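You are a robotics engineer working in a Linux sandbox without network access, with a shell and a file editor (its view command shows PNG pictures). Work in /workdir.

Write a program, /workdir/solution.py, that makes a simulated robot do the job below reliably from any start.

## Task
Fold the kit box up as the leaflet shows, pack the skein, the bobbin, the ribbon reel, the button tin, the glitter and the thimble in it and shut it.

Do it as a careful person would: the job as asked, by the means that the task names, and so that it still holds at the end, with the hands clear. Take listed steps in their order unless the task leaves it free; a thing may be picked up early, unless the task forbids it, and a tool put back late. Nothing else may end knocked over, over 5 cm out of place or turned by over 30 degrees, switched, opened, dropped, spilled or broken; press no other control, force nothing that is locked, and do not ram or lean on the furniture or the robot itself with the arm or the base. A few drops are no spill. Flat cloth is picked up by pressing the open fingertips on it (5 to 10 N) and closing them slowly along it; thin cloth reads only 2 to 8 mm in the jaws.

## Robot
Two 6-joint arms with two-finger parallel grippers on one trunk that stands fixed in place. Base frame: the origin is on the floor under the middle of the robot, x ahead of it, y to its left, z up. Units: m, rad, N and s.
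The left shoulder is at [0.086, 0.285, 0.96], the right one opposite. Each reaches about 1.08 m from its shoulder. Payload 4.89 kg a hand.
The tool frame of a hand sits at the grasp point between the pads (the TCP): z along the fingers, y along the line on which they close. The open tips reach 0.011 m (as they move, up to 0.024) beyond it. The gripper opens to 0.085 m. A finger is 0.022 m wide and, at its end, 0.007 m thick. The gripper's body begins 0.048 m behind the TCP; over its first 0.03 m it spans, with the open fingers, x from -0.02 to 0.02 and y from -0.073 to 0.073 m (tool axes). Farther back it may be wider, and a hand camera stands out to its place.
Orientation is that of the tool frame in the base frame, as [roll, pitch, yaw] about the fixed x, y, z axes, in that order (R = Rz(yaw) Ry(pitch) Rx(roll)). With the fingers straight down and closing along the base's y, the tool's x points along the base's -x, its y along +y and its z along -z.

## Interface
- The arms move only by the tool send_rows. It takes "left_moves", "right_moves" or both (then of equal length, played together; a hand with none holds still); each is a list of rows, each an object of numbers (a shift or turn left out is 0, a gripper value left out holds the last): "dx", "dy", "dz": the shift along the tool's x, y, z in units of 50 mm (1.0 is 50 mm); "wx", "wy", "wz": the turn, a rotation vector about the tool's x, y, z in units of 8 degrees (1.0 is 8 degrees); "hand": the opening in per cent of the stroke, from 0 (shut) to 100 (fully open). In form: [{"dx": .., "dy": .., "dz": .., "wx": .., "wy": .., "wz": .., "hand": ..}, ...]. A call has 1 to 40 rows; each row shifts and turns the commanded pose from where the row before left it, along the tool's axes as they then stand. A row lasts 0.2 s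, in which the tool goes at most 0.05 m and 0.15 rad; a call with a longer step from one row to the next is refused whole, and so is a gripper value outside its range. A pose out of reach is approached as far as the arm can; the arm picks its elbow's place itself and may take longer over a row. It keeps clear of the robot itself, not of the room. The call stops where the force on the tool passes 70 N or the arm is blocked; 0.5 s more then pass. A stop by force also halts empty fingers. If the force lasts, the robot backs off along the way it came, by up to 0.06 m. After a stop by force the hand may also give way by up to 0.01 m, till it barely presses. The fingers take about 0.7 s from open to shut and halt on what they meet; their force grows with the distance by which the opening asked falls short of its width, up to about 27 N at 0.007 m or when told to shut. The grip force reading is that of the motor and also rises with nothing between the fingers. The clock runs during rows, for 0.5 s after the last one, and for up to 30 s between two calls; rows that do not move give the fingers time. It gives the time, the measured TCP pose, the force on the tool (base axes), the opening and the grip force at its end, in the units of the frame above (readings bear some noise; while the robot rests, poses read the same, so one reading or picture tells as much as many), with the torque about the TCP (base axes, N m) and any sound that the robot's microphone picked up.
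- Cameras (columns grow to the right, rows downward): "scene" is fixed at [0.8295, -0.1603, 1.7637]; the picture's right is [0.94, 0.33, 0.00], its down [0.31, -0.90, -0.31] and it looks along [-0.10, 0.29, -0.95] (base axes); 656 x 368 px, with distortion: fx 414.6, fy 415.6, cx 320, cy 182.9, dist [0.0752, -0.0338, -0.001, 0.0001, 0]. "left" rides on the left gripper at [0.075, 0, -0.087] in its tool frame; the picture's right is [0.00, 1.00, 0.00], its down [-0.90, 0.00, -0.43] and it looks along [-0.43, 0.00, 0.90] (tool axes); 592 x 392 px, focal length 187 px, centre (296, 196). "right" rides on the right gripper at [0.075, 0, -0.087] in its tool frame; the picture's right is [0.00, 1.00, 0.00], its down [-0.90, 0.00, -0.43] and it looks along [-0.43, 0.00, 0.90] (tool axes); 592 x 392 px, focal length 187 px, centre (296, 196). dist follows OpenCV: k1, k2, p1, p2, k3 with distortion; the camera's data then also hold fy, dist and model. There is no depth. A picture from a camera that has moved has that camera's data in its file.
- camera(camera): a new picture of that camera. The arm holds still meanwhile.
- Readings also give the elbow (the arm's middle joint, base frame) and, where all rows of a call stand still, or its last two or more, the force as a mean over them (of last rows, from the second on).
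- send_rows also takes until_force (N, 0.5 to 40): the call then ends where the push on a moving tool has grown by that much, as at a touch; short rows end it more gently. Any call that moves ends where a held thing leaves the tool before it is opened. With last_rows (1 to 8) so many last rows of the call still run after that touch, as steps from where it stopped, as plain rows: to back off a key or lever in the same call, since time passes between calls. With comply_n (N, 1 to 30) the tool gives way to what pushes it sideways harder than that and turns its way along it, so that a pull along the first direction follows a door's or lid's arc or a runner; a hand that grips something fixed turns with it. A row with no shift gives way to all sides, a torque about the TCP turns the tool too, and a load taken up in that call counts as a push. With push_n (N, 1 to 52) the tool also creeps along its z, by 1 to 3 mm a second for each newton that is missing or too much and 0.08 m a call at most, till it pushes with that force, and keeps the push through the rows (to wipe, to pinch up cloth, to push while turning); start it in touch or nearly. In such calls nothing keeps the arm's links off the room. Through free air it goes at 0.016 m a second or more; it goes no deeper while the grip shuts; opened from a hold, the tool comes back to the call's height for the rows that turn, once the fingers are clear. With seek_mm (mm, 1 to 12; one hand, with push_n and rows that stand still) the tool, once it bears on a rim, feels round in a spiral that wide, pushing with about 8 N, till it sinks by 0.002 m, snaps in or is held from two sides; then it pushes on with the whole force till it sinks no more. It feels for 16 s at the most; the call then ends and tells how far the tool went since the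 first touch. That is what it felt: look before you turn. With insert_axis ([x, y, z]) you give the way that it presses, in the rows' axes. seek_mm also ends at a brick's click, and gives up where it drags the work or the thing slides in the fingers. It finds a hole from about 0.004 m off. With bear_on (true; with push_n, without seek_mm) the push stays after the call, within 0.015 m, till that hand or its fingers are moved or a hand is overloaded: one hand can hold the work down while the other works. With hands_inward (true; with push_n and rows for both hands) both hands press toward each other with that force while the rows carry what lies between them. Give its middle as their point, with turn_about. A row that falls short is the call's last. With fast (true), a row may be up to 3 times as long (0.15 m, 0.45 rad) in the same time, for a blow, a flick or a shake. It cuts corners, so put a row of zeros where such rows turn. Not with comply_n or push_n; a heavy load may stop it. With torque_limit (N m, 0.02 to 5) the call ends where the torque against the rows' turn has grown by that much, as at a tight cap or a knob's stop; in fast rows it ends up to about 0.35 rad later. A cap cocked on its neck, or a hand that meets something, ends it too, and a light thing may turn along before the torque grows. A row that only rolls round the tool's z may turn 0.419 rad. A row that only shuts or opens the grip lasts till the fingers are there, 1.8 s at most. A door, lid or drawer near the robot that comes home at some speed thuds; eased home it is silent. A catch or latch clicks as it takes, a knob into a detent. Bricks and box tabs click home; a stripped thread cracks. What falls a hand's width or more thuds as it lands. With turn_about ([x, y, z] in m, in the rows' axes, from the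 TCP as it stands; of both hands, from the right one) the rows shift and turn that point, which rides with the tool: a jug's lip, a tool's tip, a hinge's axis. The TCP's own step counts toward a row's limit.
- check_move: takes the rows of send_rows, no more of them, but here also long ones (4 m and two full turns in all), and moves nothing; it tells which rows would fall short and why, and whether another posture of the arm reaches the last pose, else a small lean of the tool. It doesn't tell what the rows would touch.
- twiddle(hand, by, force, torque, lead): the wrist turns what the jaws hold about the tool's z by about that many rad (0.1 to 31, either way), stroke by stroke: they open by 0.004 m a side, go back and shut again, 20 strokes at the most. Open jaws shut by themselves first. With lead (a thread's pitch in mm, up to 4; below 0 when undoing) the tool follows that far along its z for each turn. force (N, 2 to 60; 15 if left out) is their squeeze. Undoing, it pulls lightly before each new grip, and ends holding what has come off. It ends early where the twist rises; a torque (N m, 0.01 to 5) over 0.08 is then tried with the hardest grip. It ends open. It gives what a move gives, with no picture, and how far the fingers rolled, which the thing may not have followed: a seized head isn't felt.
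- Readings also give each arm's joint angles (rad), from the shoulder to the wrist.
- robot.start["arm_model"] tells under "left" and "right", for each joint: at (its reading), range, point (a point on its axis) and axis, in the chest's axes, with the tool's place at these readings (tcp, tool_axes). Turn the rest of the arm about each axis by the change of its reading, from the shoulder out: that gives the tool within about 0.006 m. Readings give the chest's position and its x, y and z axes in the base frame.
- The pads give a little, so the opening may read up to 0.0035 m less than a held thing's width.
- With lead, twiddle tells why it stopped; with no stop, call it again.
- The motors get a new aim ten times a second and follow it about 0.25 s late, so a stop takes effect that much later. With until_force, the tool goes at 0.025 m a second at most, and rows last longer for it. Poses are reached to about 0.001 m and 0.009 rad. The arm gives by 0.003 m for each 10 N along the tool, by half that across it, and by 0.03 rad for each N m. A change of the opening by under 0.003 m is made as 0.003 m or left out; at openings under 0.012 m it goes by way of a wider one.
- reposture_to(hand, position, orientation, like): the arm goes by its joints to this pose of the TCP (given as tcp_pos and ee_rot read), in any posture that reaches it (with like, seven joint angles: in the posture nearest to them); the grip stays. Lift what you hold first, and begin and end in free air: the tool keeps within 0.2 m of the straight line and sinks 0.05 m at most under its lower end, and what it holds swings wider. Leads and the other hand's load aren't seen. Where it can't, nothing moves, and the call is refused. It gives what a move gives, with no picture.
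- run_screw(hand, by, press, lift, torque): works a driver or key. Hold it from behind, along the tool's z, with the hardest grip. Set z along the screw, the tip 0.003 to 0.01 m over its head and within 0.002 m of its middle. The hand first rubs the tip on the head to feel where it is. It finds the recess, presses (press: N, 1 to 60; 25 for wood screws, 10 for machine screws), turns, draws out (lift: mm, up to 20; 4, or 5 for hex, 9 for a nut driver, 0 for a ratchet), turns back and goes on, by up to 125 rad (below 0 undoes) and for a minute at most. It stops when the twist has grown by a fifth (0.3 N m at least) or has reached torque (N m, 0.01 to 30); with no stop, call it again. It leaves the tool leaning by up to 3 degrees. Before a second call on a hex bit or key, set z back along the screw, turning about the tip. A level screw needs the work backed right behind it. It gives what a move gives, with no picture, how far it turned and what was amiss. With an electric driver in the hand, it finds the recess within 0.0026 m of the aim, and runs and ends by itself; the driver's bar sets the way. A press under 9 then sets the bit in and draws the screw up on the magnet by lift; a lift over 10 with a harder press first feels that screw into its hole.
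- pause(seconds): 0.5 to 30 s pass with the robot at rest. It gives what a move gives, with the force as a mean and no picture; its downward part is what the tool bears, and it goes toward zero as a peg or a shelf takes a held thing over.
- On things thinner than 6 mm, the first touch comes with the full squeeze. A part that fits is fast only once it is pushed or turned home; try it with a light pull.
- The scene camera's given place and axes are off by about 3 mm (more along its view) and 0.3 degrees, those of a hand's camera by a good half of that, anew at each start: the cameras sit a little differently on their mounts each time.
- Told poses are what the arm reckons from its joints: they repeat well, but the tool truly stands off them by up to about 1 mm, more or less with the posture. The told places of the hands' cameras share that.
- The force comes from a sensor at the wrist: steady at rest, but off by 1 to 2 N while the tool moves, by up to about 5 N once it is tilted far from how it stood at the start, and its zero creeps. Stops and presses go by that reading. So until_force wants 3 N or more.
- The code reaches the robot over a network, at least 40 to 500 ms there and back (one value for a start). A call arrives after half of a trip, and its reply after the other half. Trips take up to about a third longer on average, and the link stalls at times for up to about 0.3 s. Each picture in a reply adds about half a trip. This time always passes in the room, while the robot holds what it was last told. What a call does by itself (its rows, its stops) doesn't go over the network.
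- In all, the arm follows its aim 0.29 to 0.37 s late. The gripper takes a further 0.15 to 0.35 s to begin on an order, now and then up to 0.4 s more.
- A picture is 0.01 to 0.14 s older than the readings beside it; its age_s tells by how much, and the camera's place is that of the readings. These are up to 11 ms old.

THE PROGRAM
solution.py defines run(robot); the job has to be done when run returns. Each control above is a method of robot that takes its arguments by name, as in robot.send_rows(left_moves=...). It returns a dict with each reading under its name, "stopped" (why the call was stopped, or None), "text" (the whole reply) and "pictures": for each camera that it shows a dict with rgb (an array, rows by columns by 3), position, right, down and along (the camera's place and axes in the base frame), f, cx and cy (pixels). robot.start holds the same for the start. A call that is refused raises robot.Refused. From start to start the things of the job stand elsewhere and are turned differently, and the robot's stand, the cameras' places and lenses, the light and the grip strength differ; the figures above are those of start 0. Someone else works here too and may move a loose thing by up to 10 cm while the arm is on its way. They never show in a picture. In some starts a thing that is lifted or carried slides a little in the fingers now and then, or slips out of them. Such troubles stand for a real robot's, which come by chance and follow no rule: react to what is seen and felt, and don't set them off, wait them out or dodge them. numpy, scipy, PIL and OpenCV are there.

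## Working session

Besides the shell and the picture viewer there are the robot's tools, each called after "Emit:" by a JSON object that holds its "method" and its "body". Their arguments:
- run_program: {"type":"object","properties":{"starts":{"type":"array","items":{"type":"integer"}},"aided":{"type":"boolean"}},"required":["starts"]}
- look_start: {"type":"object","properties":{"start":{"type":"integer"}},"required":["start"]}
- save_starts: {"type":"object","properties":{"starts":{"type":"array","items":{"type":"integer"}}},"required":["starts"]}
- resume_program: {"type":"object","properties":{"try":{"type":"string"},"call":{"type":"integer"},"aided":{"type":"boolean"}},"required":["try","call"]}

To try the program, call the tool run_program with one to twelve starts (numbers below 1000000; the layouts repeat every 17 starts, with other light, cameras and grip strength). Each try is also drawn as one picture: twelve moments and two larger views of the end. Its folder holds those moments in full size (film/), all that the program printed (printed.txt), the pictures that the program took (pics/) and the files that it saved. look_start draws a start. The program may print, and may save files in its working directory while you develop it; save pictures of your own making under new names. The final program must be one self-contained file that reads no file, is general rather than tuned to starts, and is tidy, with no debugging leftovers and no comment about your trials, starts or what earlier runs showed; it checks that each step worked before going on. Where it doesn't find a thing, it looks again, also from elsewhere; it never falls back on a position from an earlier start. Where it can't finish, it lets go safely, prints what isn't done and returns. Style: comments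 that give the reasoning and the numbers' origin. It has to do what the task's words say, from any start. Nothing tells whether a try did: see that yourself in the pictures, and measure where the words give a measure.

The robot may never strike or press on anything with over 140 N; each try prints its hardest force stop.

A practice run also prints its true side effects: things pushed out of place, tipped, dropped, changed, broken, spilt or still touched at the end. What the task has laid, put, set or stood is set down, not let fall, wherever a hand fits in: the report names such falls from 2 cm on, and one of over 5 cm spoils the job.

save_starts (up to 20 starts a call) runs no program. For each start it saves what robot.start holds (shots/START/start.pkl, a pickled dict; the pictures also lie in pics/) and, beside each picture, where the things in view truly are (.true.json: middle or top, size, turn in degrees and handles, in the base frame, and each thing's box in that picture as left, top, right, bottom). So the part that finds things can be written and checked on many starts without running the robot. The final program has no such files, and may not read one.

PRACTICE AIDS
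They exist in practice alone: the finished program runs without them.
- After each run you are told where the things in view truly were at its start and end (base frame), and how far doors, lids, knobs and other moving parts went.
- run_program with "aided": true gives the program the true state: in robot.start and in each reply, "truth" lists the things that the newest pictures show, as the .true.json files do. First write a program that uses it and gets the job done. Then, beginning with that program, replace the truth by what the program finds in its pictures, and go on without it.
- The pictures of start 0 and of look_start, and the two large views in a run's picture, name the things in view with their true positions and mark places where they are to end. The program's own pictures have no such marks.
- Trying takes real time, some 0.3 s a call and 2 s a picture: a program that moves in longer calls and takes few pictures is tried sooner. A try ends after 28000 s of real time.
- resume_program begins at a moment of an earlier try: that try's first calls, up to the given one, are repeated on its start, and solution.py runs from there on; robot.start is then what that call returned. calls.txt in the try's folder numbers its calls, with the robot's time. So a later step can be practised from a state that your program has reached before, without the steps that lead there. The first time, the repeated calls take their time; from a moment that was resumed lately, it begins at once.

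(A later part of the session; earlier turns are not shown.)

View /workdir/tmp/a.png

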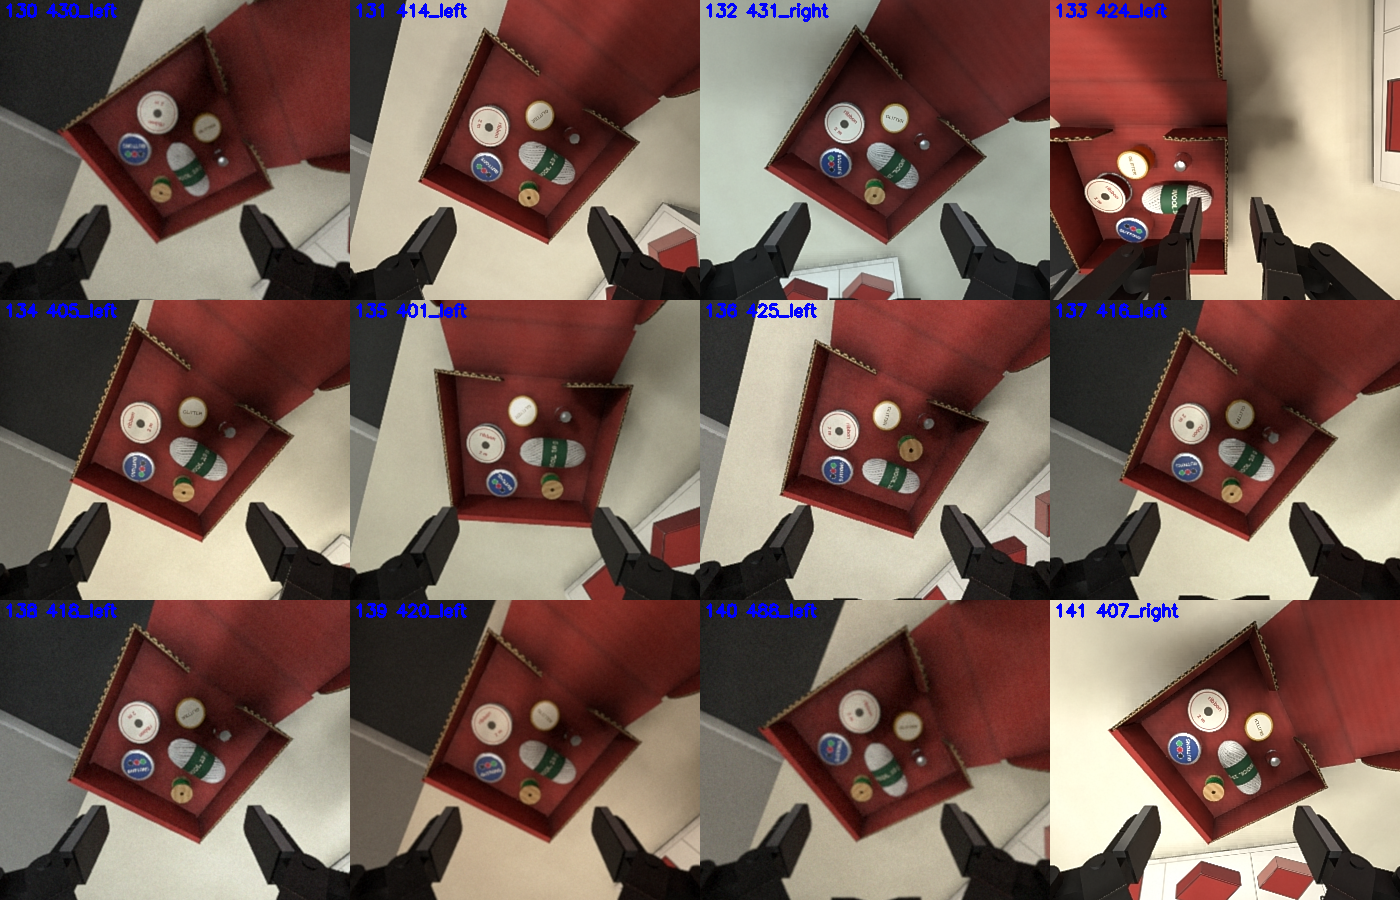

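View /workdir/tmp/b.png

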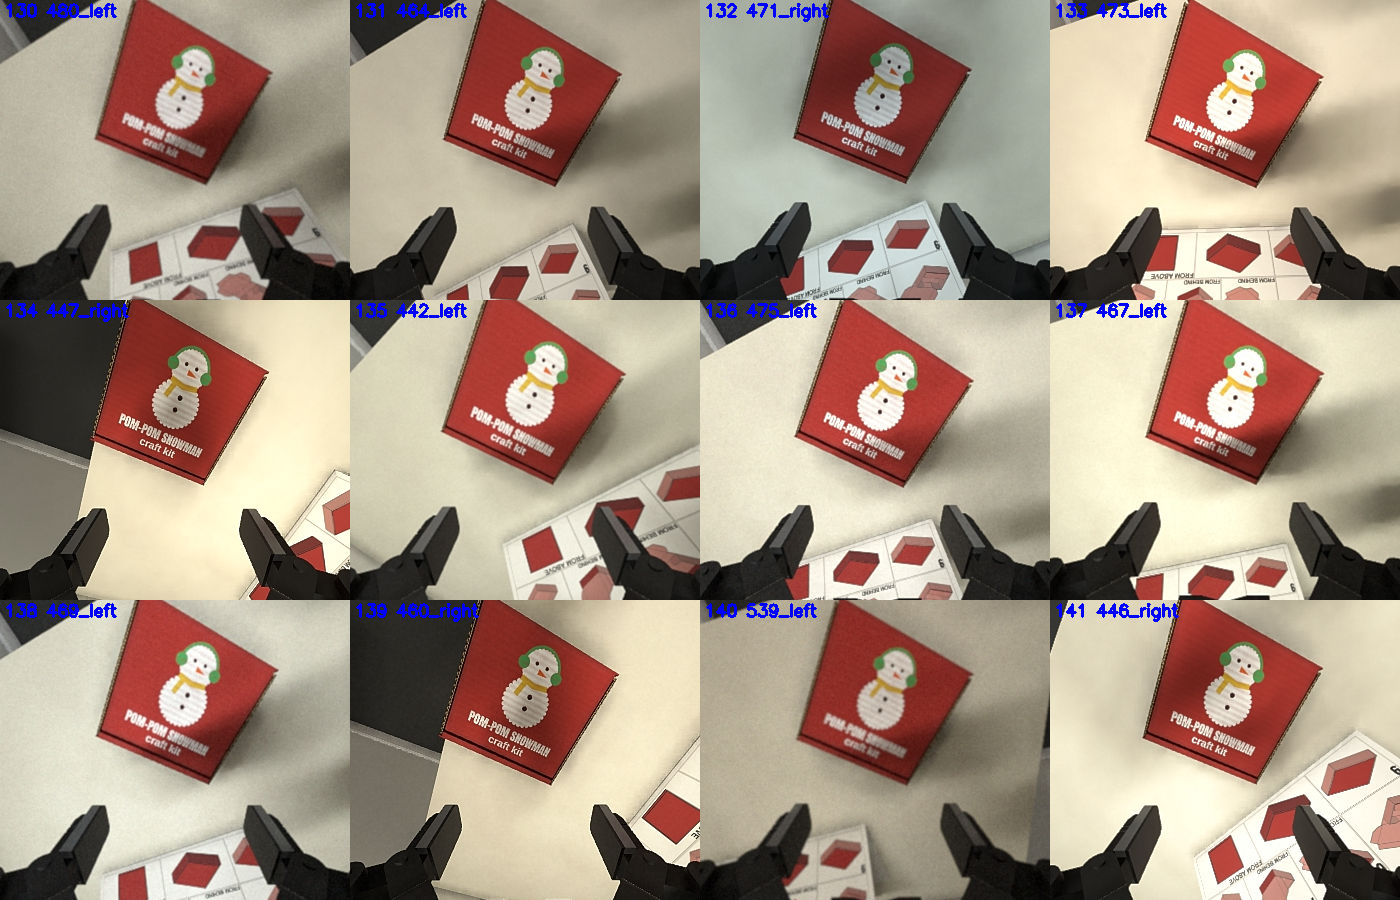

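```bash
cd /workdir && cmp solution.py solution_103.py && echo identical && python3 -m py_compile solution.py && echo compiles && wc -l solution.py && grep -n -i -E "truth|open\(|pickle|imwrite|\.save\(" solution.py | head
```

```text
identical
compiles
2897 solution.py
```

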